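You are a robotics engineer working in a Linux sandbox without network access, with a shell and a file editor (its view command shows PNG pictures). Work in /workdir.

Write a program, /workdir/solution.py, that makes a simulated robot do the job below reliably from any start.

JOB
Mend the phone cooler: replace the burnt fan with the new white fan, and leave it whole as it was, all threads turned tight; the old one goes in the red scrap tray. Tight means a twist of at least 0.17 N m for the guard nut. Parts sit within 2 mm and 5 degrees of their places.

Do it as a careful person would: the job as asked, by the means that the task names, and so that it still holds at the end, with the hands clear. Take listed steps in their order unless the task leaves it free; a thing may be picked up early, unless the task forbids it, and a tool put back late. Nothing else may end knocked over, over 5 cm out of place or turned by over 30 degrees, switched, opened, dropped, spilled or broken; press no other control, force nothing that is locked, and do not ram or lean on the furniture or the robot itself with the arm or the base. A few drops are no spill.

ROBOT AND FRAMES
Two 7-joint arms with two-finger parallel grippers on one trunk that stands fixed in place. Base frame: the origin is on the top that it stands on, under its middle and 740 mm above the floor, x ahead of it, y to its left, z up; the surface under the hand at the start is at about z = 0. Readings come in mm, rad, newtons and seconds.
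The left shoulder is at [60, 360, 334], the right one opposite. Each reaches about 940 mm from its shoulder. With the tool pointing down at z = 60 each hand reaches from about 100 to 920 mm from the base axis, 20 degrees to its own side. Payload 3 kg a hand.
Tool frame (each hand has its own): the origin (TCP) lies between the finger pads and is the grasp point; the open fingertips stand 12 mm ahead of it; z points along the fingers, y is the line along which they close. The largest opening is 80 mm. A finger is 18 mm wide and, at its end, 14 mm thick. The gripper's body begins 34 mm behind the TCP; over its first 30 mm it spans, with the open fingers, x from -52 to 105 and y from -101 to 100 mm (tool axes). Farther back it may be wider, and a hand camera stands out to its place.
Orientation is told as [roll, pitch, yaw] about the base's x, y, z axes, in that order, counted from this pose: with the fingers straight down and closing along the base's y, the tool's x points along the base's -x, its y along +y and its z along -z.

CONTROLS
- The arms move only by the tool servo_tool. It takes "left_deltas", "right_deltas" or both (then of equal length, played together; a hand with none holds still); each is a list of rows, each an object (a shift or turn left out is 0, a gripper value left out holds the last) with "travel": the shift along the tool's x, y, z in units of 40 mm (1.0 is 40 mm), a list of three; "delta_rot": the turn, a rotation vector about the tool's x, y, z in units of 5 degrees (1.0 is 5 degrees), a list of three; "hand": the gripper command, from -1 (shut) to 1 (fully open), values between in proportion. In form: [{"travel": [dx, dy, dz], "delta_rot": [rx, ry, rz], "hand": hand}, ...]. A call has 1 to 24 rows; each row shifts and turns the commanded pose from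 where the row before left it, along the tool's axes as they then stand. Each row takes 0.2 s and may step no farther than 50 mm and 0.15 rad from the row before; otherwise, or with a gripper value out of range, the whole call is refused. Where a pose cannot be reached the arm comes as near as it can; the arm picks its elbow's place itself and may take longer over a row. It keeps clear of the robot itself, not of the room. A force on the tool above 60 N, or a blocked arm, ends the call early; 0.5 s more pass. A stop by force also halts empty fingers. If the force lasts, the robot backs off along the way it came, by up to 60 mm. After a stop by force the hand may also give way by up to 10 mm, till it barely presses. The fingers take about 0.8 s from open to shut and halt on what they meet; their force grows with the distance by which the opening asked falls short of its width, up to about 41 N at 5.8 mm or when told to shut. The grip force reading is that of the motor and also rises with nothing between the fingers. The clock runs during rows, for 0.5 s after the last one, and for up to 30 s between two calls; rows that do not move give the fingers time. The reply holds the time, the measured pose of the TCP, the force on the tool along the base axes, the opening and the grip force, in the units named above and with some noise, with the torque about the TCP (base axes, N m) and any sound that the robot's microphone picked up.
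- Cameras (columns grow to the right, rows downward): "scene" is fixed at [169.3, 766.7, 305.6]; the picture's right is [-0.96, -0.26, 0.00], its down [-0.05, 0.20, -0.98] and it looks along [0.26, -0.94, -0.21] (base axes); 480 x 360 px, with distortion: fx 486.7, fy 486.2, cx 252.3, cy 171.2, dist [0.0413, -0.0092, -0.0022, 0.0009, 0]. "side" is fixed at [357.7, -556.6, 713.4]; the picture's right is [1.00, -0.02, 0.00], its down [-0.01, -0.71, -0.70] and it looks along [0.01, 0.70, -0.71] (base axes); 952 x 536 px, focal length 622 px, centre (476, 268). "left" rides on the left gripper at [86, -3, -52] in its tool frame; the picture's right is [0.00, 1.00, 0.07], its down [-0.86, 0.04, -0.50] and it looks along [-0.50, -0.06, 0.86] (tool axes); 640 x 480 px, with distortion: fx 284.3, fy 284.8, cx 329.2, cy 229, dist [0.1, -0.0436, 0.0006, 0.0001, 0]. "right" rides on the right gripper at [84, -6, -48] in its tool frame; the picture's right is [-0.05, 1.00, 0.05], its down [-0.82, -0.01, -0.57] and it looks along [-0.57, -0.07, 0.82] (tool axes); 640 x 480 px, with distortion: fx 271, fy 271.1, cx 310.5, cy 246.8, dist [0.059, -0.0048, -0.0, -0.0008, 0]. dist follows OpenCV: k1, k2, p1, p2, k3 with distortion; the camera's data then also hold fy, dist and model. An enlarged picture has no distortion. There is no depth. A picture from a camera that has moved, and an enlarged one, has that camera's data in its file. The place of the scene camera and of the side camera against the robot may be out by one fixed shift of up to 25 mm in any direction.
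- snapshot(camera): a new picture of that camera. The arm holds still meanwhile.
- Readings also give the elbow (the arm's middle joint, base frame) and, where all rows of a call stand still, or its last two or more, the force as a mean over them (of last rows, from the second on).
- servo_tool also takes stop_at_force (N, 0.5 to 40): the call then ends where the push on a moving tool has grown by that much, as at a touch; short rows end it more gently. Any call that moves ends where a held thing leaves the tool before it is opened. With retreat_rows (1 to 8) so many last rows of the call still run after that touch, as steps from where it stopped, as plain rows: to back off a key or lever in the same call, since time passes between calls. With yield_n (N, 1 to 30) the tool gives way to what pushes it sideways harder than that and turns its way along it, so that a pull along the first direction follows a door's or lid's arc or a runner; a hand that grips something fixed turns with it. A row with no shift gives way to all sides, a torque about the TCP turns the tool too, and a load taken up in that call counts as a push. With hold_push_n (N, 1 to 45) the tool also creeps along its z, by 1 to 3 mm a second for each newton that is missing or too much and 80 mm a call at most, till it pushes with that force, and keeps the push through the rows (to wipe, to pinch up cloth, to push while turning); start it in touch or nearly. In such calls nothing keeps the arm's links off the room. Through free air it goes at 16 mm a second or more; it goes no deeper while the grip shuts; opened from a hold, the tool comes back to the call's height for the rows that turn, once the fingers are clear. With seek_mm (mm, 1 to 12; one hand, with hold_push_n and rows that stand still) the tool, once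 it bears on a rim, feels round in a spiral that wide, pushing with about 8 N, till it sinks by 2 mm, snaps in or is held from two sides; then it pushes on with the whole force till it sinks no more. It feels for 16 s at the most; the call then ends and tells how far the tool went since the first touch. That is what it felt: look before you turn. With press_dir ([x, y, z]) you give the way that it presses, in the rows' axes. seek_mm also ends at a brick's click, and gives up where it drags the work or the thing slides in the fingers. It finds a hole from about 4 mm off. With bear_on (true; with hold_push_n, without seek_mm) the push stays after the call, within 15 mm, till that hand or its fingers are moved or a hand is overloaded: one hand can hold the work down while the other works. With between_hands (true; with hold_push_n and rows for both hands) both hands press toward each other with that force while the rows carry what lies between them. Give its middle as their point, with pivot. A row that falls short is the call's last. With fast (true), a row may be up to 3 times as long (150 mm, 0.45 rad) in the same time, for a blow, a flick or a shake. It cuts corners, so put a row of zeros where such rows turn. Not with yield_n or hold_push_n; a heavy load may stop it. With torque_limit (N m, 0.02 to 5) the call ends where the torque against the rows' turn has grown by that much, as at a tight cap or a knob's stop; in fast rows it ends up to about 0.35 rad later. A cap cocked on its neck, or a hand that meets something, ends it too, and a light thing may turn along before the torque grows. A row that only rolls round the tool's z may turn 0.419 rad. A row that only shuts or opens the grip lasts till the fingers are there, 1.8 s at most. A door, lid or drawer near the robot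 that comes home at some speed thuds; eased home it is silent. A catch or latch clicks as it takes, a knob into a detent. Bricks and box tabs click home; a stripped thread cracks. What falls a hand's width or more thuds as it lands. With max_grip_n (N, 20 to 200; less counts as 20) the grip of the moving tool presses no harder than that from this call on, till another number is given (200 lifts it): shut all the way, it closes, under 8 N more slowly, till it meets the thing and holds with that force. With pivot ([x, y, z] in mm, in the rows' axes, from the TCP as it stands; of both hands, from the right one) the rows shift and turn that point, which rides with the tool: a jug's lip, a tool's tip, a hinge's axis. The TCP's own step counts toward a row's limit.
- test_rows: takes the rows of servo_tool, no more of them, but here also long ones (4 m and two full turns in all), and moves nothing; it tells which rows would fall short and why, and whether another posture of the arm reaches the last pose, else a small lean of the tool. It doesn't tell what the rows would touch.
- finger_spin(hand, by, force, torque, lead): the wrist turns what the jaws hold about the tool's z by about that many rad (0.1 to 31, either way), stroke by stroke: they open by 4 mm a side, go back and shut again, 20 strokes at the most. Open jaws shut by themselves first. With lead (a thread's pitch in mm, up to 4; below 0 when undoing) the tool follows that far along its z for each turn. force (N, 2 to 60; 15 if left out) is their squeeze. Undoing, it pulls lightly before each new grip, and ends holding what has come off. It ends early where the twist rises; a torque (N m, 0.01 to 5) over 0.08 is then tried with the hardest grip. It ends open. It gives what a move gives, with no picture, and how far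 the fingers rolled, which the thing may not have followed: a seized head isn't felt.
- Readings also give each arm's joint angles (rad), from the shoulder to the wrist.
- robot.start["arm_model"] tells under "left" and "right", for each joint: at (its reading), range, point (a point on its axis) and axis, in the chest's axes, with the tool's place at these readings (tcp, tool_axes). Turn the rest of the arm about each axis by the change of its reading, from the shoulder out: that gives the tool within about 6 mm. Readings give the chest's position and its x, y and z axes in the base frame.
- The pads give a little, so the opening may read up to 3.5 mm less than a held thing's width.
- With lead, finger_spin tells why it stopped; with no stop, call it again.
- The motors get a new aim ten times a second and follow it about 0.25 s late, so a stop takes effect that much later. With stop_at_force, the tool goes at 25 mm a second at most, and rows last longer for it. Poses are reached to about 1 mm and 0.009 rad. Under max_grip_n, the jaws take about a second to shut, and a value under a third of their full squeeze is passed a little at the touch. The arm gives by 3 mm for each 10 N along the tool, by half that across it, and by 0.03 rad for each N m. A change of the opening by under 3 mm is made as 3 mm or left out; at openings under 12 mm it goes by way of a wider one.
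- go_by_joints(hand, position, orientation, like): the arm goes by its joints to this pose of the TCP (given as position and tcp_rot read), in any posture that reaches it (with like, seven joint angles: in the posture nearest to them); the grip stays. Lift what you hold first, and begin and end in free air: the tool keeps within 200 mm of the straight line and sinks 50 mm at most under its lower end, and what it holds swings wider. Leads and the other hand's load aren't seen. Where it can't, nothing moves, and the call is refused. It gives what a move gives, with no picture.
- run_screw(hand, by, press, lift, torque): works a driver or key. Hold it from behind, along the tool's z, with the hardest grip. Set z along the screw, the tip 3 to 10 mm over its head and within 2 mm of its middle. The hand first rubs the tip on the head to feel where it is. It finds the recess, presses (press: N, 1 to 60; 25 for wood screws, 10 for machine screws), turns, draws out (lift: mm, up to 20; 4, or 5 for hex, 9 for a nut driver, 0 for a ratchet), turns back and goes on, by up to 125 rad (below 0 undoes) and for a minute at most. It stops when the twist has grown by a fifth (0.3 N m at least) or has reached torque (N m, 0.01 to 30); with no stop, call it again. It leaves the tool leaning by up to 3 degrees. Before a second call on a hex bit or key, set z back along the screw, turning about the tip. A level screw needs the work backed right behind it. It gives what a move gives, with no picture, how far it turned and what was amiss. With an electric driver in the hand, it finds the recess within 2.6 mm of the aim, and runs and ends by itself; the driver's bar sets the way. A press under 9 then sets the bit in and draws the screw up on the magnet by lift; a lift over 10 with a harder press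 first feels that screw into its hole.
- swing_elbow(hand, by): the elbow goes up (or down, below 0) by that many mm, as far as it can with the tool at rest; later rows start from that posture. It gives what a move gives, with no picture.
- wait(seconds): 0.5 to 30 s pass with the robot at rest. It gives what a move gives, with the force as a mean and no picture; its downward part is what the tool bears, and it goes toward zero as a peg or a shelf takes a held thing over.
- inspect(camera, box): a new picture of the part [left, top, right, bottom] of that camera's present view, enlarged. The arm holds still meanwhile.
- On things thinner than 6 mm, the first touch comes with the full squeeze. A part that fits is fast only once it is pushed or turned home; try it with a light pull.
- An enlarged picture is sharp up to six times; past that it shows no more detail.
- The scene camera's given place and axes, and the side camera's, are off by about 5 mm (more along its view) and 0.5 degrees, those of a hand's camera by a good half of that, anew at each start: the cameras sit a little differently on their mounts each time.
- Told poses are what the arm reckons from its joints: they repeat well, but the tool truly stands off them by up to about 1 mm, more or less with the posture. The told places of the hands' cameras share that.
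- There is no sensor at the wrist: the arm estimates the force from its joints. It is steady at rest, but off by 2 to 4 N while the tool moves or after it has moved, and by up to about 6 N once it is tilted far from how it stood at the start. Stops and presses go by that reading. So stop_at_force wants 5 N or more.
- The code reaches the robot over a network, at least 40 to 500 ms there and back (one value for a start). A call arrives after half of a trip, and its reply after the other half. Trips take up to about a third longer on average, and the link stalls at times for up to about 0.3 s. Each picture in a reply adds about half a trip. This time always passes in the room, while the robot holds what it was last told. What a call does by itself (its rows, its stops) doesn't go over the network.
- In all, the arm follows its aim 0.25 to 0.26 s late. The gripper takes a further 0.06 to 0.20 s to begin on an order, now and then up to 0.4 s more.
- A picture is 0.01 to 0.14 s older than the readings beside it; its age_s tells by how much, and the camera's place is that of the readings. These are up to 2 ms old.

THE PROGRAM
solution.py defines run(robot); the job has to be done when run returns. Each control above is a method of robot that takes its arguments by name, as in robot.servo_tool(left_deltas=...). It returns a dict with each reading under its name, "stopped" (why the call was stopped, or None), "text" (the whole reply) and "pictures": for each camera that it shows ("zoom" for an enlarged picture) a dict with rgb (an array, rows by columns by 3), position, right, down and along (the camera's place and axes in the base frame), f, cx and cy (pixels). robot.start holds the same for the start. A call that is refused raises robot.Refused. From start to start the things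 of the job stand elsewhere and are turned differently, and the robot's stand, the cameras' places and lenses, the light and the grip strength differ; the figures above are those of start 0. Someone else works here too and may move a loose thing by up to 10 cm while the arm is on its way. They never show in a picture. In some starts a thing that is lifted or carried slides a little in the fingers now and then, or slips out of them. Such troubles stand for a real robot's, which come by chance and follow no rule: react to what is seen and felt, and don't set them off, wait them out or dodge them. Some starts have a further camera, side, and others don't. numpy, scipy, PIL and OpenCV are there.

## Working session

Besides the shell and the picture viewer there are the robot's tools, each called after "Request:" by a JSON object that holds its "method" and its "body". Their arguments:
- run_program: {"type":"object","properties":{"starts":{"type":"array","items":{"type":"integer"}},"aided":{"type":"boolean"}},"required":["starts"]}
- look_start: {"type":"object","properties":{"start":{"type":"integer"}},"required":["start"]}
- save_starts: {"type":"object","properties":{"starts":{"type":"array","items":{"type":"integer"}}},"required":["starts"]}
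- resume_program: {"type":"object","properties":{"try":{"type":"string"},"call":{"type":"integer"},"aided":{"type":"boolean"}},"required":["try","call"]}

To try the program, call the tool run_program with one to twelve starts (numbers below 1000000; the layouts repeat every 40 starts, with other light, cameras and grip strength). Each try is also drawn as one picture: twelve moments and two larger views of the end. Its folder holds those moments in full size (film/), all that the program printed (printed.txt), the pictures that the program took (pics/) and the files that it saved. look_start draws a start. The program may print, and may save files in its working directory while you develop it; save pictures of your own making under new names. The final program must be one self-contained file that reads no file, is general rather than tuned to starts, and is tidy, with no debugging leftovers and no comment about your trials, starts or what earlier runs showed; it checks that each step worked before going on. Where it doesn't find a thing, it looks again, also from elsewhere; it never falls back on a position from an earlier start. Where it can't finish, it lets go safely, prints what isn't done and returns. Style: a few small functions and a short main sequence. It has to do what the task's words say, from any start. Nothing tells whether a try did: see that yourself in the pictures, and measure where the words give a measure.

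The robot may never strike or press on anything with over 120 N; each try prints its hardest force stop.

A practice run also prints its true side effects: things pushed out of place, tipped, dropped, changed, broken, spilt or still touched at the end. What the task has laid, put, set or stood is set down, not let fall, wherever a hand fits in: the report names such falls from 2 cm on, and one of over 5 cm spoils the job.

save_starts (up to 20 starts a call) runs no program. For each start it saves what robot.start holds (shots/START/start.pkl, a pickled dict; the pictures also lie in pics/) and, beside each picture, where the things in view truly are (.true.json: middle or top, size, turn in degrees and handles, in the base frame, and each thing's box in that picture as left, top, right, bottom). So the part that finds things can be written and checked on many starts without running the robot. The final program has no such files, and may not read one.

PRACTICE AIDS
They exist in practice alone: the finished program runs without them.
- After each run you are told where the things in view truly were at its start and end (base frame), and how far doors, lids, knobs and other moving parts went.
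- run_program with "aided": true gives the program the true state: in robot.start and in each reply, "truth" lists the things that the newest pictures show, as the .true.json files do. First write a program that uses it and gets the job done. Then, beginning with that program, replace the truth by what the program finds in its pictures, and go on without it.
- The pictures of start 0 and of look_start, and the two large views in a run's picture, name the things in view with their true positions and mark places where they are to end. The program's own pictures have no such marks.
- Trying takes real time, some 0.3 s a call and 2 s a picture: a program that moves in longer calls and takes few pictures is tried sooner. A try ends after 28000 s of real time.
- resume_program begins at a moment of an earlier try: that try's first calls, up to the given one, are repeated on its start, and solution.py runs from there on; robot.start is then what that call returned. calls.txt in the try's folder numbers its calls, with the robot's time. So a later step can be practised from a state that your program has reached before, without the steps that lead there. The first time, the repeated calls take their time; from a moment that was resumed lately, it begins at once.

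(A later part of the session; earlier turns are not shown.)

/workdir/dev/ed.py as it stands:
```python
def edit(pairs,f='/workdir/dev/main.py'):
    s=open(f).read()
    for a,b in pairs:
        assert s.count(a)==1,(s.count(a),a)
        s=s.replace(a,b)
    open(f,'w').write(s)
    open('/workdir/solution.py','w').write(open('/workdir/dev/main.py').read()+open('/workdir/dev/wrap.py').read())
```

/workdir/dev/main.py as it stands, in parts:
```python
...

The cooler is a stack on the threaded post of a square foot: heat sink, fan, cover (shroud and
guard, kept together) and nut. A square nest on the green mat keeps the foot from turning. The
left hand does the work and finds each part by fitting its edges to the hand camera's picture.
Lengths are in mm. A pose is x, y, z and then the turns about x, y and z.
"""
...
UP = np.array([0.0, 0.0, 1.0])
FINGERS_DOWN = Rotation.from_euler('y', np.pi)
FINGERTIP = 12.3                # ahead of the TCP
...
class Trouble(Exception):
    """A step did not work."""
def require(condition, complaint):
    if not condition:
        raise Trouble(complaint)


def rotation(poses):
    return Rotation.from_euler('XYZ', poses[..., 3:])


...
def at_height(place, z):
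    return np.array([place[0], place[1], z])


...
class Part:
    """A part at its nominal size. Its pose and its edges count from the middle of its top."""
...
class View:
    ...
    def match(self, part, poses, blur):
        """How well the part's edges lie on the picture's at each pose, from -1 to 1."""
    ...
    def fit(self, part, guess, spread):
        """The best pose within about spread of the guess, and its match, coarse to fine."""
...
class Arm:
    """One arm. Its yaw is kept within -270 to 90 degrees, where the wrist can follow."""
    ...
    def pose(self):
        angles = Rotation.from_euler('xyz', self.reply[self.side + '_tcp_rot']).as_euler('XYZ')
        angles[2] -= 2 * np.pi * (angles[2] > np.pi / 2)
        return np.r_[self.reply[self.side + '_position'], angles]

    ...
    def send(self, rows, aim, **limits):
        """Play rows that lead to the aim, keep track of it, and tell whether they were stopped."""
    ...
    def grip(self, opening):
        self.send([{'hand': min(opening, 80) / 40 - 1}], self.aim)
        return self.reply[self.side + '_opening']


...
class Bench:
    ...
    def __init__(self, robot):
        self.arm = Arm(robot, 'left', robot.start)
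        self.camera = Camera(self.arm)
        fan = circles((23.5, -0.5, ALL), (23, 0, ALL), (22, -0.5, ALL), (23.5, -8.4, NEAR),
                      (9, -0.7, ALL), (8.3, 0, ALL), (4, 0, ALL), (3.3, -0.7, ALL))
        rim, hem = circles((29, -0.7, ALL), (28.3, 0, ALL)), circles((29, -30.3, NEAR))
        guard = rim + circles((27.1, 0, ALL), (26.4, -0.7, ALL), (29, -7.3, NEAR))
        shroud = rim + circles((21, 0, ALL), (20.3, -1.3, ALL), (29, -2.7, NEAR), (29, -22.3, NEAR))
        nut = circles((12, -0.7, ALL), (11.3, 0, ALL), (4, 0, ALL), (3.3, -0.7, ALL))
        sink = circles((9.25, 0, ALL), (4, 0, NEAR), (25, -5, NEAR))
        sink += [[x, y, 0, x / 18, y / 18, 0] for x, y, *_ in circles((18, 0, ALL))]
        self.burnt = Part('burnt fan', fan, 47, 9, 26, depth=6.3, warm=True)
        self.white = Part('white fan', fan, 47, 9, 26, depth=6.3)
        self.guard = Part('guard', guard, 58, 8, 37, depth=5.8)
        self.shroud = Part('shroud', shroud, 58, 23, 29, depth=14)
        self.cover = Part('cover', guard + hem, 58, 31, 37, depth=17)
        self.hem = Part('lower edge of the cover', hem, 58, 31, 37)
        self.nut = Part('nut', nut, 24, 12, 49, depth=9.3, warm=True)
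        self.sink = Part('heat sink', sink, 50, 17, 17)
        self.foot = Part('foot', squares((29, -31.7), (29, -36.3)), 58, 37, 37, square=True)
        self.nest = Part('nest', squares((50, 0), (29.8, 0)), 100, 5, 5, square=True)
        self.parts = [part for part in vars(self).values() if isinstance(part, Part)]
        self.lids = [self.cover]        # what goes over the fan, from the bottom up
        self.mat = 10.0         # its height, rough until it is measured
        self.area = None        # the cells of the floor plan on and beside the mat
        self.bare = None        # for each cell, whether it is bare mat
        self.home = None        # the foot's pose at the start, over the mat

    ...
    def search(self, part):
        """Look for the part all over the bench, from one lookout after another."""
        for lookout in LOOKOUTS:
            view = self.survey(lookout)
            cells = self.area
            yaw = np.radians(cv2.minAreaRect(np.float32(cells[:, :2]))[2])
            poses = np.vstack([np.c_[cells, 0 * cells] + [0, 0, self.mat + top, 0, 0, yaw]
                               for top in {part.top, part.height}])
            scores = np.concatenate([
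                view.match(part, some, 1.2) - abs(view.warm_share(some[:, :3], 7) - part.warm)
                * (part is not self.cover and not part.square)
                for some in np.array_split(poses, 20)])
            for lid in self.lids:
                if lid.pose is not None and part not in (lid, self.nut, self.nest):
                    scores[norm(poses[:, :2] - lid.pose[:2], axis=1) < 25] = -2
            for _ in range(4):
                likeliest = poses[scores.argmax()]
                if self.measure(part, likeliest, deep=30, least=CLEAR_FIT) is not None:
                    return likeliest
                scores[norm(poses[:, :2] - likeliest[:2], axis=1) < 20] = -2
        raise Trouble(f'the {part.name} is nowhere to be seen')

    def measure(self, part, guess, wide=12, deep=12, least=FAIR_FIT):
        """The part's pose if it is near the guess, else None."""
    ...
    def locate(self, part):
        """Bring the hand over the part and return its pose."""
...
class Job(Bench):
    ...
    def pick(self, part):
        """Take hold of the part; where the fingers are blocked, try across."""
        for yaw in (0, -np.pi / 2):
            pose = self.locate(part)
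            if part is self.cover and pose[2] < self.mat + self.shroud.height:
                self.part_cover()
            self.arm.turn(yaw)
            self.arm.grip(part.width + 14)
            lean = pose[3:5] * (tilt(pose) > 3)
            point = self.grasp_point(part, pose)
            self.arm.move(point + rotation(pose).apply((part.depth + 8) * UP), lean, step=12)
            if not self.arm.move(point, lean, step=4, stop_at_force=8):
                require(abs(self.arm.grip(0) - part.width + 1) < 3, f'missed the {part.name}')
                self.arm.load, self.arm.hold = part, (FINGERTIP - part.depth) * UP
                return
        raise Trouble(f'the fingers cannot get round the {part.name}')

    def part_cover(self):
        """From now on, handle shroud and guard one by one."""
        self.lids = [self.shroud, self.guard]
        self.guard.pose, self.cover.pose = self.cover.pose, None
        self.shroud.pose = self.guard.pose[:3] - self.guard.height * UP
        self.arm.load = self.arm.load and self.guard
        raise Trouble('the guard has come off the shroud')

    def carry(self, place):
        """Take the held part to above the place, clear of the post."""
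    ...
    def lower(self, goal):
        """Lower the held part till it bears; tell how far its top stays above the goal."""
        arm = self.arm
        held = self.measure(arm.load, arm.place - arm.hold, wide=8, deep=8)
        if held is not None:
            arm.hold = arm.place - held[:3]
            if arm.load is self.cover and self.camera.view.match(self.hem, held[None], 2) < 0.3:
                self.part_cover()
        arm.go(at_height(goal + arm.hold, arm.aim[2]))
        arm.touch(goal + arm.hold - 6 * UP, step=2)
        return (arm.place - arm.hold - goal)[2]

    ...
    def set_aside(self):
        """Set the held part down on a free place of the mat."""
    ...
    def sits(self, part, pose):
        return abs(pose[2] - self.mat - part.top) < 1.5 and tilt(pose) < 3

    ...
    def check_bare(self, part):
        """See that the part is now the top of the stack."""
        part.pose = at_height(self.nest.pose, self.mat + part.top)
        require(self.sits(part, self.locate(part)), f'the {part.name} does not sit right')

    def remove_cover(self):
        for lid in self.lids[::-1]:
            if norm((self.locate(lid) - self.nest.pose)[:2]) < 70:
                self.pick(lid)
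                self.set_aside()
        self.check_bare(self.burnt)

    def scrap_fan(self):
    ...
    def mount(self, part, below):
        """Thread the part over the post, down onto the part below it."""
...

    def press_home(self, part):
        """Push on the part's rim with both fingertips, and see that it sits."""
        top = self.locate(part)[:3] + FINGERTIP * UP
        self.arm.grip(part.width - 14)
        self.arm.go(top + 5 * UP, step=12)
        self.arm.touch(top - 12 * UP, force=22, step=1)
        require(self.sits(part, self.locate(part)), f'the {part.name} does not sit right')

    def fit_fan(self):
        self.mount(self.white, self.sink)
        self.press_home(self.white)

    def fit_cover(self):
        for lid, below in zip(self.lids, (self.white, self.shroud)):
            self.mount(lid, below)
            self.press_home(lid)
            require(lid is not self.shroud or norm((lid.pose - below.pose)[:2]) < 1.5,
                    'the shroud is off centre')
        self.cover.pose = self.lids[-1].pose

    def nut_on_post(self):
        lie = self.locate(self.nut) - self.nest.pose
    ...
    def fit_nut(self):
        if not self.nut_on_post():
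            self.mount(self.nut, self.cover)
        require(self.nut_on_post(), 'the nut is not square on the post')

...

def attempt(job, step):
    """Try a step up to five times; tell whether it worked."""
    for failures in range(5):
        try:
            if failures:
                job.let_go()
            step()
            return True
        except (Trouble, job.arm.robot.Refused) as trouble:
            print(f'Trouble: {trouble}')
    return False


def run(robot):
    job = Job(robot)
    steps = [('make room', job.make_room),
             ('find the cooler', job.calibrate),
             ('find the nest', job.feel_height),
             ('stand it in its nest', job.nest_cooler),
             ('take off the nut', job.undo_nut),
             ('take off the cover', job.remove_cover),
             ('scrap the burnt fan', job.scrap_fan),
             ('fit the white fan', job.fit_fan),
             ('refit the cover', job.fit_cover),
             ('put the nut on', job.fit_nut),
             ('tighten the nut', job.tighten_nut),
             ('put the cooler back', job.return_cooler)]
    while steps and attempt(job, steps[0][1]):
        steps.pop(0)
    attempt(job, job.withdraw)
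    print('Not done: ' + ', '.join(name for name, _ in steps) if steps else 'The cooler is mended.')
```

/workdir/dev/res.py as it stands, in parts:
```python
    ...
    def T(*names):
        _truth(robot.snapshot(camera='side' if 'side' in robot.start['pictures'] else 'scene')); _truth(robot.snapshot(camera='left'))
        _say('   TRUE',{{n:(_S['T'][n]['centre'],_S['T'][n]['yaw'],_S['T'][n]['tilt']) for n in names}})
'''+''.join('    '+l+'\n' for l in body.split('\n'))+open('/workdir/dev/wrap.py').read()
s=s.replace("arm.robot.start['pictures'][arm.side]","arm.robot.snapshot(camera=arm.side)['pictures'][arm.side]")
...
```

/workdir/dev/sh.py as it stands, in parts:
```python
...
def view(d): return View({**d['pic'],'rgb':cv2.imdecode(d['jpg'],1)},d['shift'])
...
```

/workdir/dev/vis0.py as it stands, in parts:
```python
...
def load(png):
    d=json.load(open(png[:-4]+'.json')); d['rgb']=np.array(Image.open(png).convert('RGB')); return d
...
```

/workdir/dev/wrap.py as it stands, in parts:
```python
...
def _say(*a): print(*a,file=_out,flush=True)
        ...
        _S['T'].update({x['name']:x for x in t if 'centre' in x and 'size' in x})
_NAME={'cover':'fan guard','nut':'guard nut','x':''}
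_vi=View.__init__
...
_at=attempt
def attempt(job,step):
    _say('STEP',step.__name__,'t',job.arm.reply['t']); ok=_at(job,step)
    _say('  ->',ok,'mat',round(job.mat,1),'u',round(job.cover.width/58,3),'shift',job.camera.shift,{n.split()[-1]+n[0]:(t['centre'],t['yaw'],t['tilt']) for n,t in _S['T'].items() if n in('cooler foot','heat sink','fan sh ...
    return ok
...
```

```bash
cd /workdir && cp dev/main.py dev/main_v040.py && cat > dev/e10.py <<'E'
from ed import edit
edit([
('''The cooler is a stack on the threaded post of a square foot: heat sink, fan, cover (shroud and
guard, kept together) and nut. A square nest on the green mat keeps the foot from turning. The
left hand does the work and finds each part by fitting its edges to the hand camera's picture.
''','''The cooler is a stack on the threaded post of a square foot: heat sink, fan, shroud, guard and
nut. Shroud and guard together are its cover. A square nest on the green mat keeps the foot from
turning. The left hand does the work and finds each part by fitting its edges to a picture.
'''),
('''        self.hem = Part('lower edge of the cover', hem, 58, 31, 37)
''',''),
('''        self.lids = [self.cover]        # what goes over the fan, from the bottom up
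''',''),
('''            for lid in self.lids:
                if lid.pose is not None and part not in (lid, self.nut, self.nest):
''','''            for lid in (self.guard, self.shroud):
                if lid.pose is not None and part not in (lid, self.cover, self.nut, self.nest):
'''),
('''            if part is self.cover and pose[2] < self.mat + self.shroud.height:
                self.part_cover()
''',''),
('''    def part_cover(self):
        """From now on, handle shroud and guard one by one."""
        self.lids = [self.shroud, self.guard]
        self.guard.pose, self.cover.pose = self.cover.pose, None
        self.shroud.pose = self.guard.pose[:3] - self.guard.height * UP
        self.arm.load = self.arm.load and self.guard
        raise Trouble('the guard has come off the shroud')

''',''),
('''            if arm.load is self.cover and self.camera.view.match(self.hem, held[None], 2) < 0.3:
                self.part_cover()
''',''),
('''    def remove_cover(self):
        for lid in self.lids[::-1]:
            if norm((self.locate(lid) - self.nest.pose)[:2]) < 70:
                self.pick(lid)
                self.set_aside()
        self.check_bare(self.burnt)
''','''    def in_the_way(self, part):
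        return norm((self.locate(part) - self.nest.pose)[:2]) < 70

    def take_off(self, part, below):
        """Lift the part off the one below it and set it aside."""
        if part.pose is None:
            self.check_bare(part)
        if self.in_the_way(part):
            self.pick(part)
            self.set_aside()
        require(not self.in_the_way(part), f'the {part.name} is still in the way')
        self.check_bare(below)
'''),
('''    def press_home(self, part):
        """Push on the part's rim with both fingertips, and see that it sits."""
        top = self.locate(part)[:3] + FINGERTIP * UP
''','''    def fit(self, part, below):
        """Mount the part, push on its rim with both fingertips, and see that it sits."""
        self.mount(part, below)
        top = self.locate(part)[:3] + FINGERTIP * UP
'''),
('''
    def fit_fan(self):
        self.mount(self.white, self.sink)
        self.press_home(self.white)

    def fit_cover(self):
        for lid, below in zip(self.lids, (self.white, self.shroud)):
            self.mount(lid, below)
            self.press_home(lid)
            require(lid is not self.shroud or norm((lid.pose - below.pose)[:2]) < 1.5,
                    'the shroud is off centre')
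        self.cover.pose = self.lids[-1].pose
''','''        require(norm((part.pose - below.pose)[:2]) < 1.5, f'the {part.name} is off centre')
'''),
('self.mount(self.nut, self.cover)','self.mount(self.nut, self.guard)'),
('''def attempt(job, step):''','''def attempt(job, step, *parts):'''),
('''            step()
''','''            step(*parts)
'''),
('''             ('take off the cover', job.remove_cover),
''','''             ('take off the guard', job.take_off, job.guard, job.shroud),
             ('take off the shroud', job.take_off, job.shroud, job.burnt),
'''),
('''             ('fit the white fan', job.fit_fan),
             ('refit the cover', job.fit_cover),
''','''             ('fit the white fan', job.fit, job.white, job.sink),
             ('refit the shroud', job.fit, job.shroud, job.white),
             ('refit the guard', job.fit, job.guard, job.shroud),
'''),
('attempt(job, steps[0][1])','attempt(job, *steps[0][1:])'),
])
edit([('''def attempt(job,step):
    _say('STEP',step.__name__,'t',job.arm.reply['t']); ok=_at(job,step)''','''def attempt(job,step,*p):
    _S['step']=step.__name__+('_'+p[0].name.split()[0] if p else ''); _S['job']=job
    _say('STEP',_S['step'],'t',job.arm.reply['t']); ok=_at(job,step,*p)'''),
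("_NAME={'cover':'fan guard',","_NAME={'cover':'fan guard','guard':'fan guard','shroud':'fan shroud',")],'/workdir/dev/wrap.py')
E
python dev/e10.py; grep -n -E " 32[01]\." runs/040_start208/calls.txt;  grep -n -E " 27[56]\." runs/037_start38/calls.txt
python dev/res.py 040_start208 <<'E'
T('white fan','heat sink')
_say(a.place)
a.send([{}]*2,a.aim,hold_push_n=6,seek_mm=3)
_say(a.reply['text'])
T('white fan','heat sink')
E
```

```text
275:275 321.4 s servo_tool
235:235 276.3 s servo_tool
```

Request:
{"method": "resume_program", "body": {"try": "040_start208", "call": 275, "aided": true}}

```text
start 208: the program ran to its end; ended at 329 s after 7 calls; force stops 0; side effects: cooler fan is still touched; picture: runs/041_start208/film.png
truly, at the start (base frame, mm): heat sink middle [335.0, 2.0, 16.0], turned -91.0 degrees; white fan middle [359.0, -208.0, 7.0], turned 176.0 degrees; fan shroud middle [335.0, 2.0, 20.0], turned -91.0 degrees; fan guard middle [335.0, 2.0, 36.0], turned -91.0 degrees; guard nut middle [335.0, 2.0, 46.0], turned -91.0 degrees; burnt fan middle [335.0, 2.0, 24.0], turned -91.0 degrees; red scrap tray top [356.0, 187.0, 6.0], turned -88.0 degrees; phone cooler leaflet middle [577.0, -47.0, 123.0], turned -92.0 degrees; parts bin middle [591.0, -454.0, 53.0], turned -91.0 degrees; cooler foot middle [335.0, 2.0, 25.0], turned -91.0 degrees; red scrap tray middle [356.0, 187.0, 16.0], turned -88.0 degrees; repair pallet middle [305.0, 2.0, -1.0], turned -91.0 degrees
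truly, at the end (base frame, mm): heat sink middle [337.0, 1.0, 16.0], turned -92.0 degrees; white fan middle [336.0, 1.0, 24.0], turned 164.0 degrees; fan shroud middle [244.0, 87.0, 14.0], turned -91.0 degrees; fan guard middle [244.0, 87.0, 30.0], turned -91.0 degrees; guard nut middle [279.0, -109.0, 8.0], turned -92.0 degrees; burnt fan middle [358.0, 187.0, 11.0], turned -91.0 degrees; red scrap tray top [356.0, 187.0, 6.0], turned -88.0 degrees; cooler foot middle [336.0, 2.0, 25.0], turned -91.0 degrees; repair pallet middle [305.0, 2.0, -1.0], turned -91.0 degrees; red scrap tray middle [356.0, 187.0, 16.0], turned -88.0 degrees; phone cooler leaflet middle [577.0, -47.0, 123.0], turned -92.0 degrees; parts bin middle [591.0, -454.0, 53.0], turned -91.0 degrees; parts bin middle [587.0, -624.0, 53.0], turned -91.0 degrees
```

```bash
cd /workdir && grep -v -E "^right|^chest|joint|elbow" runs/041_start208/log.txt | cut -c1-400
```

```text
   TRUE {'white fan': ([336.0, 1.0, 51.0], 176.0, 0), 'heat sink': ([336.0, 1.0, 16.0], -91.0, 0)}
[336.1   0.2  61.4]
    t328.4 [336.7   0.8  34.2] yaw -0 off [  0.6   0.7 -27.3] F[1.1, 0.9, 1.6] Tz 0.03 op 45.2 {'hold_push_n': 6, 'seek_mm': 3} row 2 it sank and bears again, or is held from two sides ['the left tool went since the first touch: [0.8, 0.2, -19.2]']
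t: 328.4
left_position: [336.7, 0.8, 34.2]
left_tcp_rot: [-0.002, 0.0, -0.004]
left_ft_force: [1.1, 0.9, 1.6]
left_mean force: [0.45, -0.08, 4.13]
left_ft_torque: [-0.12, 0.11, 0.03]
left_opening: 45.2
left_gripper_force: 45.5
the left tool went since the first touch: [0.8, 0.2, -19.2]
stopped in row 2 (left hand): it sank and bears again, or is held from two sides; the commanded pose is now the measured one
   TRUE {'white fan': ([336.0, 1.0, 24.0], 164.0, 0), 'heat sink': ([337.0, 1.0, 16.0], -92.0, 0)}
```

```bash
cd /workdir && grep -n -E " 325\.4" runs/037_start39/calls.txt; python dev/res.py 037_start39 <<'E'
T('white fan','heat sink')
_say(a.place)
a.send([{}]*2,a.aim,hold_push_n=8,seek_mm=3)
_say(a.reply['text'])
T('white fan','heat sink')
E
```

```text
274:274 325.4 s servo_tool
```

Request:
{"method": "resume_program", "body": {"try": "037_start39", "call": 274, "aided": true}}

```text
start 39: the program ran to its end; ended at 334 s after 7 calls; force stops 0; side effects: cooler fan is still touched; picture: runs/042_start39/film.png
truly, at the start (base frame, mm): white fan middle [322.0, -165.0, 16.0], turned -64.0 degrees; fan shroud middle [331.0, 40.0, 28.0], turned -94.0 degrees; fan guard middle [331.0, 40.0, 43.0], turned -94.0 degrees; guard nut middle [331.0, 40.0, 55.0], turned -175.0 degrees; burnt fan middle [331.0, 40.0, 32.0], turned -94.0 degrees; red scrap tray top [363.0, 242.0, 15.0], turned 90.0 degrees; phone cooler leaflet middle [557.0, 12.0, 132.0], turned -99.0 degrees; parts bin middle [555.0, -378.0, 63.0], turned -76.0 degrees; red scrap tray middle [363.0, 242.0, 25.0], turned 90.0 degrees; cooler foot middle [331.0, 40.0, 33.0], turned -94.0 degrees; repair pallet middle [302.0, 42.0, 8.0], turned -94.0 degrees
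truly, at the end (base frame, mm): heat sink middle [332.0, 40.0, 24.0], turned -94.0 degrees; white fan middle [332.0, 40.0, 32.0], turned -73.0 degrees; fan shroud middle [248.0, 132.0, 22.0], turned -90.0 degrees; fan guard middle [352.0, -83.0, 15.0], turned -93.0 degrees; guard nut middle [265.0, -66.0, 17.0], turned -172.0 degrees; burnt fan middle [363.0, 244.0, 20.0], turned -93.0 degrees; red scrap tray top [362.0, 242.0, 15.0], turned 90.0 degrees; cooler foot middle [332.0, 40.0, 33.0], turned -94.0 degrees; repair pallet middle [302.0, 42.0, 8.0], turned -94.0 degrees; red scrap tray middle [362.0, 242.0, 25.0], turned 90.0 degrees; phone cooler leaflet middle [557.0, 12.0, 132.0], turned -99.0 degrees; parts bin middle [556.0, -596.0, 63.0], turned -94.0 degrees; parts bin middle [555.0, -378.0, 63.0], turned -76.0 degrees
```

```bash
cd /workdir && grep -v -E "^right|^chest|joint|elbow|^left_" runs/042_start39/log.txt | cut -c1-300
```

```text
   TRUE {'white fan': ([330.0, 39.0, 51.0], -72.0, 0), 'heat sink': ([331.0, 40.0, 24.0], -93.0, 0)}
[330.6  38.6  60.8]
    t333.7 [332.3  39.3  42.2] yaw 1 off [  1.8   0.8 -18.6] F[1.0, -1.8, 1.8] Tz -0.05 op 43.6 {'hold_push_n': 8, 'seek_mm': 3} row 2 it sank and bears again, or is held from two sides ['the left tool went since the first touch: [1.3, 0.2, -0.1]']
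t: 333.7
the left tool went since the first touch: [1.3, 0.2, -0.1]
stopped in row 2 (left hand): it sank and bears again, or is held from two sides; the commanded pose is now the measured one
   TRUE {'white fan': ([332.0, 40.0, 32.0], -73.0, 0), 'heat sink': ([332.0, 40.0, 24.0], -94.0, 0)}
```

```bash
cd /workdir && cat > dev/e11.py <<'E'
from ed import edit
edit([
('''    def turn(self, yaw, step=0.4, **limits):''','''    def feel_for_hole(self):
        """Circle with a light push till the held part sinks in, and follow it down."""
        self.send([{}] * 2, self.aim, hold_push_n=8, seek_mm=3)
        self.aim[:3] = self.place

    def turn(self, yaw, step=0.4, **limits):'''),
('''    @property
    def torque(self):''','''    @property
    def load_top(self):
        return self.place - self.hold

    @property
    def torque(self):'''),
('self.measure(arm.load, arm.place - arm.hold, wide=8, deep=8)','self.measure(arm.load, arm.load_top, wide=8, deep=8)'),
('return (arm.place - arm.hold - goal)[2]','return (arm.load_top - goal)[2]'),
('np.r_[self.arm.place - self.arm.hold, 0, 0, 0]','np.r_[self.arm.load_top, 0, 0, 0]'),
('''        short = self.lower(at_height(post, self.mat + part.top))
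        require(part is self.nut or short < self.nut.top - part.top,
                f'the {part.name} does not go over the post')
''','''        if self.lower(at_height(post, self.mat + part.top)) > 4 and part is not self.nut:
            self.arm.feel_for_hole()
            require(self.arm.load_top[2] < self.mat + self.nut.top,
                    f'the {part.name} does not go over the post')
'''),
])
E
python dev/e11.py
cat > dev/drop.py <<'E'


# ---- practice only: let a carried part fall once, to exercise the recovery ----
_mv=Arm.move; _D={}
def _move(self,place,lean=(0,0),step=40,**k):
    if not _D:
        rng=np.random.default_rng(int(abs(self.robot.start['left_position'][0])*10+abs(self.robot.start['pictures']['left']['f'])*10))
        _D.update(step=str(rng.choice(['undo_nut','take_off_guard','take_off_shroud','scrap_fan','fit_white','fit_shroud','fit_guard','fit_nut'])),frac=rng.uniform(0.02,1),done=False)
    if self.load and not _D['done'] and _S.get('step')==_D['step'] and norm((place-self.aim[:3])[:2])>45:
        _D['done']=True
        mid=self.aim[:3]+(place-self.aim[:3])*_D['frac']; d=(place-self.aim[:3]); d=d/norm(d)
        _mv(self,mid-d*min(40,norm(mid-self.aim[:3])),lean,step)
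        t=(rotation(self.aim)*FINGERS_DOWN).inv().apply(d*15/40).tolist()
        self.send([{'travel':t,'hand':min(self.load.width+12,80)/40-1}]*3,self.aim+np.r_[d*45,0,0,0])
        self.grip(0); print('DROP',_D['step'],round(_D['frac'],2)); _say('DROP',_D,self.place)
        return True
    return _mv(self,place,lean,step,**k)
Arm.move=_move
E
cat dev/main.py dev/wrap.py dev/drop.py > solution.py
```

```text
(no output)
```

Request:
{"method": "run_program", "body": {"starts": [43,44,45,46,47,48,49,50,51,52], "aided": true}}

```text
start 43: the program ran to its end; ended at 1056 s after 1040 calls; force stops 0; side effects: none; picture: runs/043_start43/film.png
truly, at the start (base frame, mm): white fan middle [323.0, -188.0, 12.0], turned -72.0 degrees; fan shroud middle [328.0, 1.0, 26.0], turned -90.0 degrees; fan guard middle [328.0, 1.0, 42.0], turned -90.0 degrees; guard nut middle [328.0, 1.0, 52.0], turned -90.0 degrees; burnt fan middle [328.0, 1.0, 30.0], turned -90.0 degrees; red scrap tray top [321.0, 216.0, 12.0], turned -14.0 degrees; phone cooler leaflet middle [580.0, 92.0, 128.0], turned -86.0 degrees; parts bin middle [588.0, -427.0, 63.0], turned -77.0 degrees; cooler foot middle [328.0, 1.0, 31.0], turned -90.0 degrees; repair pallet middle [297.0, 1.0, 4.0], turned -90.0 degrees
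truly, at the end (base frame, mm): heat sink middle [329.0, 2.0, 22.0], turned -88.0 degrees; white fan middle [323.0, -188.0, 12.0], turned -72.0 degrees; fan shroud middle [334.0, -13.0, 38.0], turned -57.0 degrees; fan guard middle [227.0, -71.0, 12.0], turned -86.0 degrees; guard nut middle [361.0, -121.0, 14.0], turned 91.0 degrees; burnt fan middle [329.0, 2.0, 30.0], turned -87.0 degrees; red scrap tray top [321.0, 216.0, 12.0], turned -14.0 degrees; repair pallet middle [297.0, 0.0, 4.0], turned -90.0 degrees; cooler foot middle [329.0, 1.0, 31.0], turned -89.0 degrees; red scrap tray middle [321.0, 216.0, 22.0], turned -14.0 degrees; parts bin middle [565.0, -623.0, 63.0], turned -73.0 degrees; phone cooler leaflet middle [580.0, 92.0, 128.0], turned -86.0 degrees; parts bin middle [588.0, -427.0, 63.0], turned -77.0 degrees
Trouble: the shroud cannot be made out
Trouble: the shroud cannot be made out
Trouble: the shroud cannot be made out
Trouble: the shroud cannot be made out
Trouble: the shroud cannot be made out
CRASH ValueError('too many values to unpack (expected 2)')

start 44: the program ran to its end; ended at 527 s after 518 calls; force stops 0; side effects: none; picture: runs/043_start44/film.png
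truly, at the start (base frame, mm): white fan middle [356.0, -173.0, 7.0], turned 151.0 degrees; fan shroud middle [338.0, -3.0, 19.0], turned -84.0 degrees; fan guard middle [338.0, -3.0, 33.0], turned -84.0 degrees; guard nut middle [338.0, -3.0, 43.0], turned -174.0 degrees; burnt fan middle [338.0, -3.0, 23.0], turned -84.0 degrees; red scrap tray top [331.0, 196.0, 7.0], turned 96.0 degrees; phone cooler leaflet middle [541.0, 80.0, 124.0], turned -79.0 degrees; red scrap tray middle [331.0, 196.0, 16.0], turned 96.0 degrees; parts bin middle [592.0, -391.0, 59.0], turned -65.0 degrees; cooler foot middle [338.0, -3.0, 24.0], turned -84.0 degrees; repair pallet middle [311.0, -6.0, 0.0], turned -84.0 degrees
truly, at the end (base frame, mm): heat sink middle [265.0, 49.0, 15.0], turned -99.0 degrees; white fan middle [283.0, -119.0, 7.0], turned 151.0 degrees; fan shroud middle [272.0, 51.0, 28.0], turned -150.0 degrees; fan guard middle [234.0, 138.0, 7.0], turned -82.0 degrees; guard nut middle [160.0, 117.0, 8.0], turned -173.0 degrees; burnt fan middle [266.0, 50.0, 23.0], turned -102.0 degrees; red scrap tray top [259.0, 253.0, 7.0], turned 96.0 degrees; cooler foot middle [265.0, 49.0, 24.0], turned -84.0 degrees; repair pallet middle [238.0, 46.0, 0.0], turned -84.0 degrees; red scrap tray middle [259.0, 253.0, 16.0], turned 96.0 degrees; phone cooler leaflet middle [541.0, 80.0, 124.0], turned -79.0 degrees; parts bin middle [592.0, -391.0, 59.0], turned -65.0 degrees; parts bin middle [648.0, -588.0, 59.0], turned -77.0 degrees
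Trouble: the shroud cannot be made out
Trouble: the shroud does not sit right
Trouble: the shroud cannot be made out
Trouble: the shroud does not sit right
Trouble: the shroud cannot be made out
CRASH ValueError('too many values to unpack (expected 2)')

start 45: the program ran to its end; ended at 806 s after 707 calls; force stops 0; side effects: cooler foot was pushed out of place; picture: runs/043_start45/film.png
truly, at the start (base frame, mm): heat sink middle [266.0, 153.0, 16.0], turned -75.0 degrees; white fan middle [291.0, -233.0, 7.0], turned -159.0 degrees; fan shroud middle [267.0, 153.0, 20.0], turned -75.0 degrees; fan guard middle [267.0, 153.0, 36.0], turned -75.0 degrees; guard nut middle [267.0, 153.0, 47.0], turned -88.0 degrees; burnt fan middle [266.0, 153.0, 24.0], turned -75.0 degrees; red scrap tray top [298.0, 255.0, 6.0], turned 89.0 degrees; phone cooler leaflet middle [510.0, 29.0, 123.0], turned -96.0 degrees; red scrap tray middle [298.0, 255.0, 16.0], turned 89.0 degrees; blue t-shirt middle [232.0, 642.0, 34.0], its own corners (two of the hem, then the upper outer ends) [[138.0, 634.0, -7.0], [242.0, 660.0, -8.0], [151.0, 517.0, 2.0], [164.0, 701.0, -9.0]], the middle of its top edge [341.0, 610.0, -6.0], 12% lying open; parts bin middle [534.0, -398.0, 55.0], turned -97.0 degrees
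truly, at the end (base frame, mm): heat sink middle [282.0, 37.0, 16.0], turned -78.0 degrees; white fan middle [290.0, -237.0, 7.0], turned -159.0 degrees; fan shroud middle [279.0, -9.0, 27.0], turned -49.0 degrees; fan guard middle [191.0, 113.0, 6.0], turned -87.0 degrees; guard nut middle [321.0, -85.0, 9.0], turned -105.0 degrees; burnt fan middle [282.0, 37.0, 24.0], turned -78.0 degrees; red scrap tray top [298.0, 251.0, 6.0], turned 89.0 degrees; cooler foot middle [282.0, 36.0, 25.0], turned -90.0 degrees; repair pallet middle [252.0, 35.0, -1.0], turned -90.0 degrees; red scrap tray middle [298.0, 251.0, 16.0], turned 89.0 degrees; phone cooler leaflet middle [510.0, 29.0, 123.0], turned -96.0 degrees; parts bin middle [528.0, -579.0, 55.0], turned -92.0 degrees; parts bin middle [534.0, -398.0, 55.0], turned -97.0 degrees
Trouble: the shroud cannot be made out
Trouble: the shroud cannot be made out
Trouble: the arm was stopped: stopped in row 1 (left hand): the arm was blocked (arm near the robot's body); the commanded pose is now the measured one
Trouble: the shroud cannot be made out
Trouble: the shroud cannot be made out
CRASH ValueError('too many values to unpack (expected 2)')

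start 46: the program ran to its end; ended at 847 s after 695 calls; force stops 0; side effects: cooler foot was pushed out of place; picture: runs/043_start46/film.png
truly, at the start (base frame, mm): heat sink middle [327.0, 9.0, 17.0], turned -89.0 degrees; white fan middle [346.0, -176.0, 9.0], turned 119.0 degrees; fan shroud middle [327.0, 9.0, 21.0], turned -89.0 degrees; fan guard middle [327.0, 9.0, 35.0], turned -89.0 degrees; guard nut middle [327.0, 9.0, 46.0], turned 60.0 degrees; burnt fan middle [327.0, 9.0, 25.0], turned -89.0 degrees; red scrap tray top [325.0, 191.0, 9.0], turned 81.0 degrees; parts bin middle [599.0, -407.0, 56.0], turned -90.0 degrees; phone cooler leaflet middle [533.0, 2.0, 127.0], turned -88.0 degrees; red scrap tray middle [325.0, 191.0, 20.0], turned 81.0 degrees; parts bin middle [609.0, -604.0, 56.0], turned -89.0 degrees; cooler foot middle [327.0, 9.0, 26.0], turned -89.0 degrees
truly, at the end (base frame, mm): heat sink middle [223.0, 4.0, 17.0], turned -87.0 degrees; white fan middle [222.0, 5.0, 25.0], turned 120.0 degrees; fan shroud middle [222.0, 5.0, 21.0], turned -34.0 degrees; fan guard middle [222.0, 5.0, 35.0], turned -89.0 degrees; guard nut middle [222.0, 5.0, 49.0], turned -118.0 degrees; burnt fan middle [325.0, 190.0, 13.0], turned -85.0 degrees; red scrap tray top [323.0, 188.0, 9.0], turned 80.0 degrees; red scrap tray middle [323.0, 188.0, 20.0], turned 80.0 degrees; cooler foot middle [222.0, 5.0, 26.0], turned -89.0 degrees; repair pallet middle [297.0, 6.0, 2.0], turned -89.0 degrees; phone cooler leaflet middle [533.0, 2.0, 127.0], turned -88.0 degrees; parts bin middle [609.0, -604.0, 56.0], turned -89.0 degrees; parts bin middle [599.0, -407.0, 56.0], turned -90.0 degrees
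DROP fit_shroud 0.65
Trouble: the arm was stopped: None
Trouble: the guard is off centre
Trouble: the guard is off centre
Trouble: the guard is off centre
Trouble: the guard is off centre
Trouble: the nut is not square on the post
Trouble: the cooler has moved
Trouble: the cooler has moved
Trouble: the guard is nowhere to be seen
Trouble: the guard is nowhere to be seen
Not done: put the nut on, tighten the nut, put the cooler back

start 47: the program ran to its end; ended at 746 s after 547 calls; force stops 0; side effects: none; picture: runs/043_start47/film.png
truly, at the start (base frame, mm): white fan middle [390.0, -176.0, 13.0], turned -93.0 degrees; fan shroud middle [361.0, -22.0, 26.0], turned -83.0 degrees; fan guard middle [361.0, -22.0, 40.0], turned -83.0 degrees; guard nut middle [361.0, -22.0, 50.0], turned 7.0 degrees; burnt fan middle [361.0, -22.0, 29.0], turned -83.0 degrees; red scrap tray top [352.0, 183.0, 13.0], turned 97.0 degrees; phone cooler leaflet middle [594.0, -67.0, 130.0], turned -81.0 degrees; parts bin middle [678.0, -438.0, 62.0], turned -83.0 degrees; red scrap tray middle [352.0, 183.0, 24.0], turned 97.0 degrees; cooler foot middle [361.0, -22.0, 30.0], turned -83.0 degrees
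truly, at the end (base frame, mm): heat sink middle [361.0, -22.0, 22.0], turned -84.0 degrees; white fan middle [361.0, -22.0, 29.0], turned -94.0 degrees; fan shroud middle [361.0, -22.0, 25.0], turned -86.0 degrees; fan guard middle [361.0, -22.0, 40.0], turned -87.0 degrees; guard nut middle [361.0, -22.0, 49.0], turned 30.0 degrees; burnt fan middle [353.0, 186.0, 17.0], turned -74.0 degrees; red scrap tray top [352.0, 183.0, 13.0], turned 97.0 degrees; cooler foot middle [361.0, -22.0, 30.0], turned -85.0 degrees; repair pallet middle [333.0, -25.0, 6.0], turned -83.0 degrees; phone cooler leaflet middle [594.0, -67.0, 130.0], turned -81.0 degrees; red scrap tray middle [352.0, 183.0, 24.0], turned 97.0 degrees
DROP take_off_shroud 0.94
Trouble: the arm was stopped: None
The nut bears a twist of 0.47 N m.
The cooler is mended.

start 48: the program ran to its end; ended at 406 s after 359 calls; force stops 0; side effects: none; picture: runs/043_start48/film.png
truly, at the start (base frame, mm): heat sink middle [335.0, 2.0, 16.0], turned -91.0 degrees; white fan middle [359.0, -208.0, 7.0], turned 176.0 degrees; fan shroud middle [335.0, 2.0, 20.0], turned -91.0 degrees; fan guard middle [335.0, 2.0, 36.0], turned -91.0 degrees; guard nut middle [335.0, 2.0, 46.0], turned -91.0 degrees; burnt fan middle [335.0, 2.0, 24.0], turned -91.0 degrees; red scrap tray top [356.0, 187.0, 6.0], turned -88.0 degrees; phone cooler leaflet middle [577.0, -47.0, 123.0], turned -92.0 degrees; parts bin middle [591.0, -454.0, 53.0], turned -91.0 degrees; cooler foot middle [335.0, 2.0, 25.0], turned -91.0 degrees; red scrap tray middle [356.0, 187.0, 16.0], turned -88.0 degrees; repair pallet middle [305.0, 2.0, -1.0], turned -91.0 degrees
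truly, at the end (base frame, mm): heat sink middle [334.0, 1.0, 16.0], turned -90.0 degrees; white fan middle [359.0, -208.0, 7.0], turned 176.0 degrees; fan shroud middle [319.0, -12.0, 32.0], turned -87.0 degrees; fan guard middle [235.0, -73.0, 6.0], turned -90.0 degrees; guard nut middle [248.0, 90.0, 8.0], turned -92.0 degrees; burnt fan middle [335.0, 1.0, 24.0], turned -90.0 degrees; red scrap tray top [356.0, 187.0, 6.0], turned -88.0 degrees; cooler foot middle [335.0, 1.0, 25.0], turned -91.0 degrees; repair pallet middle [305.0, 2.0, -1.0], turned -91.0 degrees; phone cooler leaflet middle [577.0, -47.0, 123.0], turned -92.0 degrees; red scrap tray middle [356.0, 187.0, 16.0], turned -88.0 degrees; parts bin middle [591.0, -454.0, 53.0], turned -91.0 degrees; parts bin middle [587.0, -624.0, 53.0], turned -91.0 degrees
Trouble: the shroud does not sit right
Trouble: the shroud does not sit right
Trouble: the shroud does not sit right
Trouble: the shroud does not sit right
Trouble: the shroud does not sit right
CRASH ValueError('too many values to unpack (expected 2)')

start 49: the program ran to its end; ended at 938 s after 611 calls; force stops 0; side effects: none; picture: runs/043_start49/film.png
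truly, at the start (base frame, mm): heat sink middle [283.0, 132.0, 24.0], turned -102.0 degrees; white fan middle [296.0, -237.0, 15.0], turned -10.0 degrees; fan shroud middle [284.0, 131.0, 28.0], turned -102.0 degrees; fan guard middle [284.0, 131.0, 45.0], turned -101.0 degrees; guard nut middle [283.0, 131.0, 55.0], turned -102.0 degrees; burnt fan middle [283.0, 132.0, 33.0], turned -102.0 degrees; red scrap tray top [340.0, 256.0, 14.0], turned 89.0 degrees; phone cooler leaflet middle [565.0, 79.0, 130.0], turned -92.0 degrees; blue t-shirt middle [259.0, 613.0, 41.0], its own corners (two of the hem, then the upper outer ends) [[165.0, 608.0, 0.0], [270.0, 630.0, -1.0], [175.0, 490.0, 10.0], [193.0, 674.0, -2.0]], the middle of its top edge [367.0, 578.0, 2.0], 12% lying open; red scrap tray middle [340.0, 256.0, 24.0], turned 89.0 degrees; repair pallet middle [264.0, 10.0, 6.0], turned -92.0 degrees; cooler foot middle [283.0, 131.0, 34.0], turned -102.0 degrees
truly, at the end (base frame, mm): heat sink middle [286.0, 131.0, 24.0], turned -99.0 degrees; white fan middle [286.0, 131.0, 33.0], turned -18.0 degrees; fan shroud middle [286.0, 130.0, 28.0], turned -93.0 degrees; fan guard middle [285.0, 130.0, 44.0], turned -93.0 degrees; guard nut middle [285.0, 130.0, 55.0], turned 148.0 degrees; burnt fan middle [339.0, 253.0, 19.0], turned -105.0 degrees; red scrap tray top [339.0, 255.0, 14.0], turned 89.0 degrees; cooler foot middle [285.0, 130.0, 34.0], turned -100.0 degrees; red scrap tray middle [339.0, 255.0, 24.0], turned 89.0 degrees; repair pallet middle [263.0, 9.0, 6.0], turned -92.0 degrees; phone cooler leaflet middle [565.0, 79.0, 130.0], turned -92.0 degrees; parts bin middle [546.0, -449.0, 60.0], turned -92.0 degrees; parts bin middle [541.0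, -619.0, 60.0], turned -92.0 degrees
DROP fit_shroud 0.19
Trouble: the arm was stopped: None
The nut bears a twist of 0.62 N m.
The cooler is mended.

start 50: the program ran to its end; ended at 517 s after 418 calls; force stops 0; side effects: cooler foot was pushed out of place; picture: runs/043_start50/film.png
truly, at the start (base frame, mm): heat sink middle [314.0, 280.0, 23.0], turned -33.0 degrees; white fan middle [412.0, -104.0, 13.0], turned 149.0 degrees; fan shroud middle [314.0, 279.0, 27.0], turned -33.0 degrees; fan guard middle [314.0, 279.0, 44.0], turned -33.0 degrees; guard nut middle [314.0, 279.0, 55.0], turned -122.0 degrees; burnt fan middle [314.0, 280.0, 31.0], turned -33.0 degrees; red scrap tray top [338.0, 410.0, 13.0], turned -2.0 degrees; phone cooler leaflet middle [565.0, 237.0, 128.0], turned -92.0 degrees; red scrap tray middle [338.0, 410.0, 23.0], turned -2.0 degrees; blue t-shirt middle [232.0, 762.0, 40.0], its own corners (two of the hem, then the upper outer ends) [[140.0, 746.0, -1.0], [241.0, 780.0, -3.0], [163.0, 630.0, 8.0], [159.0, 815.0, -3.0]], the middle of its top edge [344.0, 740.0, 0.0], 12% lying open; repair pallet middle [308.0, 163.0, 5.0], turned -85.0 degrees; cooler foot middle [314.0, 279.0, 33.0], turned -33.0 degrees; parts bin middle [621.0, -229.0, 57.0], turned -97.0 degrees
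truly, at the end (base frame, mm): heat sink middle [329.0, -22.0, 23.0], turned -6.0 degrees; white fan middle [346.0, -300.0, 13.0], turned 137.0 degrees; fan shroud middle [342.0, -36.0, 40.0], turned 11.0 degrees; fan guard middle [392.0, -101.0, 16.0], turned 11.0 degrees; guard nut middle [285.0, -138.0, 15.0], turned -96.0 degrees; burnt fan middle [331.0, -23.0, 31.0], turned -6.0 degrees; red scrap tray top [378.0, 218.0, 13.0], turned -14.0 degrees; cooler foot middle [330.0, -23.0, 33.0], turned -7.0 degrees; repair pallet middle [298.0, -18.0, 5.0], turned -97.0 degrees; parts bin middle [621.0, -229.0, 57.0], turned -97.0 degrees; red scrap tray middle [378.0, 218.0, 23.0], turned -14.0 degrees; phone cooler leaflet middle [565.0, 237.0, 128.0], turned -92.0 degrees
Trouble: the shroud does not sit right
Trouble: the shroud does not sit right
Trouble: the shroud does not sit right
Trouble: the shroud does not sit right
Trouble: the shroud does not sit right
CRASH ValueError('too many values to unpack (expected 2)')

start 51: the program ran to its end; ended at 861 s after 599 calls; force stops 0; side effects: none; picture: runs/043_start51/film.png
truly, at the start (base frame, mm): white fan middle [381.0, -188.0, 11.0], turned 6.0 degrees; fan shroud middle [356.0, -3.0, 24.0], turned -92.0 degrees; fan guard middle [356.0, -3.0, 41.0], turned -92.0 degrees; guard nut middle [356.0, -3.0, 51.0], turned -92.0 degrees; burnt fan middle [356.0, -3.0, 29.0], turned -92.0 degrees; red scrap tray top [385.0, 208.0, 10.0], turned 173.0 degrees; phone cooler leaflet middle [608.0, -25.0, 126.0], turned -90.0 degrees; red scrap tray middle [385.0, 208.0, 19.0], turned 173.0 degrees; parts bin middle [603.0, -463.0, 53.0], turned -92.0 degrees; cooler foot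 middle [356.0, -3.0, 30.0], turned -92.0 degrees; repair pallet middle [324.0, -2.0, 3.0], turned -92.0 degrees
truly, at the end (base frame, mm): heat sink middle [356.0, -4.0, 20.0], turned -92.0 degrees; white fan middle [356.0, -4.0, 29.0], turned 8.0 degrees; fan shroud middle [356.0, -4.0, 24.0], turned -94.0 degrees; fan guard middle [356.0, -3.0, 40.0], turned -101.0 degrees; guard nut middle [356.0, -4.0, 51.0], turned -167.0 degrees; burnt fan middle [387.0, 207.0, 15.0], turned -91.0 degrees; red scrap tray top [386.0, 208.0, 10.0], turned 173.0 degrees; cooler foot middle [356.0, -4.0, 30.0], turned -94.0 degrees; repair pallet middle [324.0, -2.0, 3.0], turned -92.0 degrees; phone cooler leaflet middle [608.0, -25.0, 126.0], turned -90.0 degrees; red scrap tray middle [386.0, 208.0, 19.0], turned 173.0 degrees; parts bin middle [603.0, -463.0, 53.0], turned -92.0 degrees; parts bin middle [597.0, -632.0, 53.0], turned -92.0 degrees
DROP fit_guard 0.38
Trouble: the arm was stopped: None
The nut bears a twist of 0.43 N m.
The cooler is mended.

start 52: the program ran to its end; ended at 702 s after 559 calls; force stops 0; side effects: none; picture: runs/043_start52/film.png
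truly, at the start (base frame, mm): white fan middle [373.0, -158.0, 16.0], turned -21.0 degrees; fan shroud middle [341.0, 53.0, 32.0], turned -88.0 degrees; fan guard middle [341.0, 51.0, 47.0], turned -88.0 degrees; guard nut middle [341.0, 49.0, 58.0], turned -60.0 degrees; burnt fan middle [341.0, 52.0, 36.0], turned -88.0 degrees; red scrap tray top [359.0, 239.0, 15.0], turned 94.0 degrees; phone cooler leaflet middle [590.0, 86.0, 132.0], turned -87.0 degrees; parts bin middle [561.0, -403.0, 59.0], turned -92.0 degrees; red scrap tray middle [359.0, 239.0, 25.0], turned 94.0 degrees; cooler foot middle [341.0, 52.0, 37.0], turned -88.0 degrees; repair pallet middle [312.0, 32.0, 8.0], turned -90.0 degrees
truly, at the end (base frame, mm): heat sink middle [342.0, 32.0, 25.0], turned -95.0 degrees; white fan middle [341.0, 32.0, 32.0], turned -30.0 degrees; fan shroud middle [341.0, 33.0, 28.0], turned -92.0 degrees; fan guard middle [341.0, 32.0, 43.0], turned -93.0 degrees; guard nut middle [341.0, 32.0, 53.0], turned -175.0 degrees; burnt fan middle [361.0, 240.0, 20.0], turned -89.0 degrees; red scrap tray top [360.0, 239.0, 15.0], turned 94.0 degrees; cooler foot middle [341.0, 32.0, 33.0], turned -92.0 degrees; repair pallet middle [312.0, 32.0, 8.0], turned -90.0 degrees; phone cooler leaflet middle [590.0, 86.0, 132.0], turned -87.0 degrees; red scrap tray middle [360.0, 239.0, 25.0], turned 94.0 degrees; parts bin middle [561.0, -403.0, 59.0], turned -92.0 degrees; parts bin middle [605.0, -589.0, 59.0], turned -90.0 degrees
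DROP fit_white 0.46
Trouble: the arm was stopped: None
The nut bears a twist of 0.49 N m.
The cooler is mended.
```

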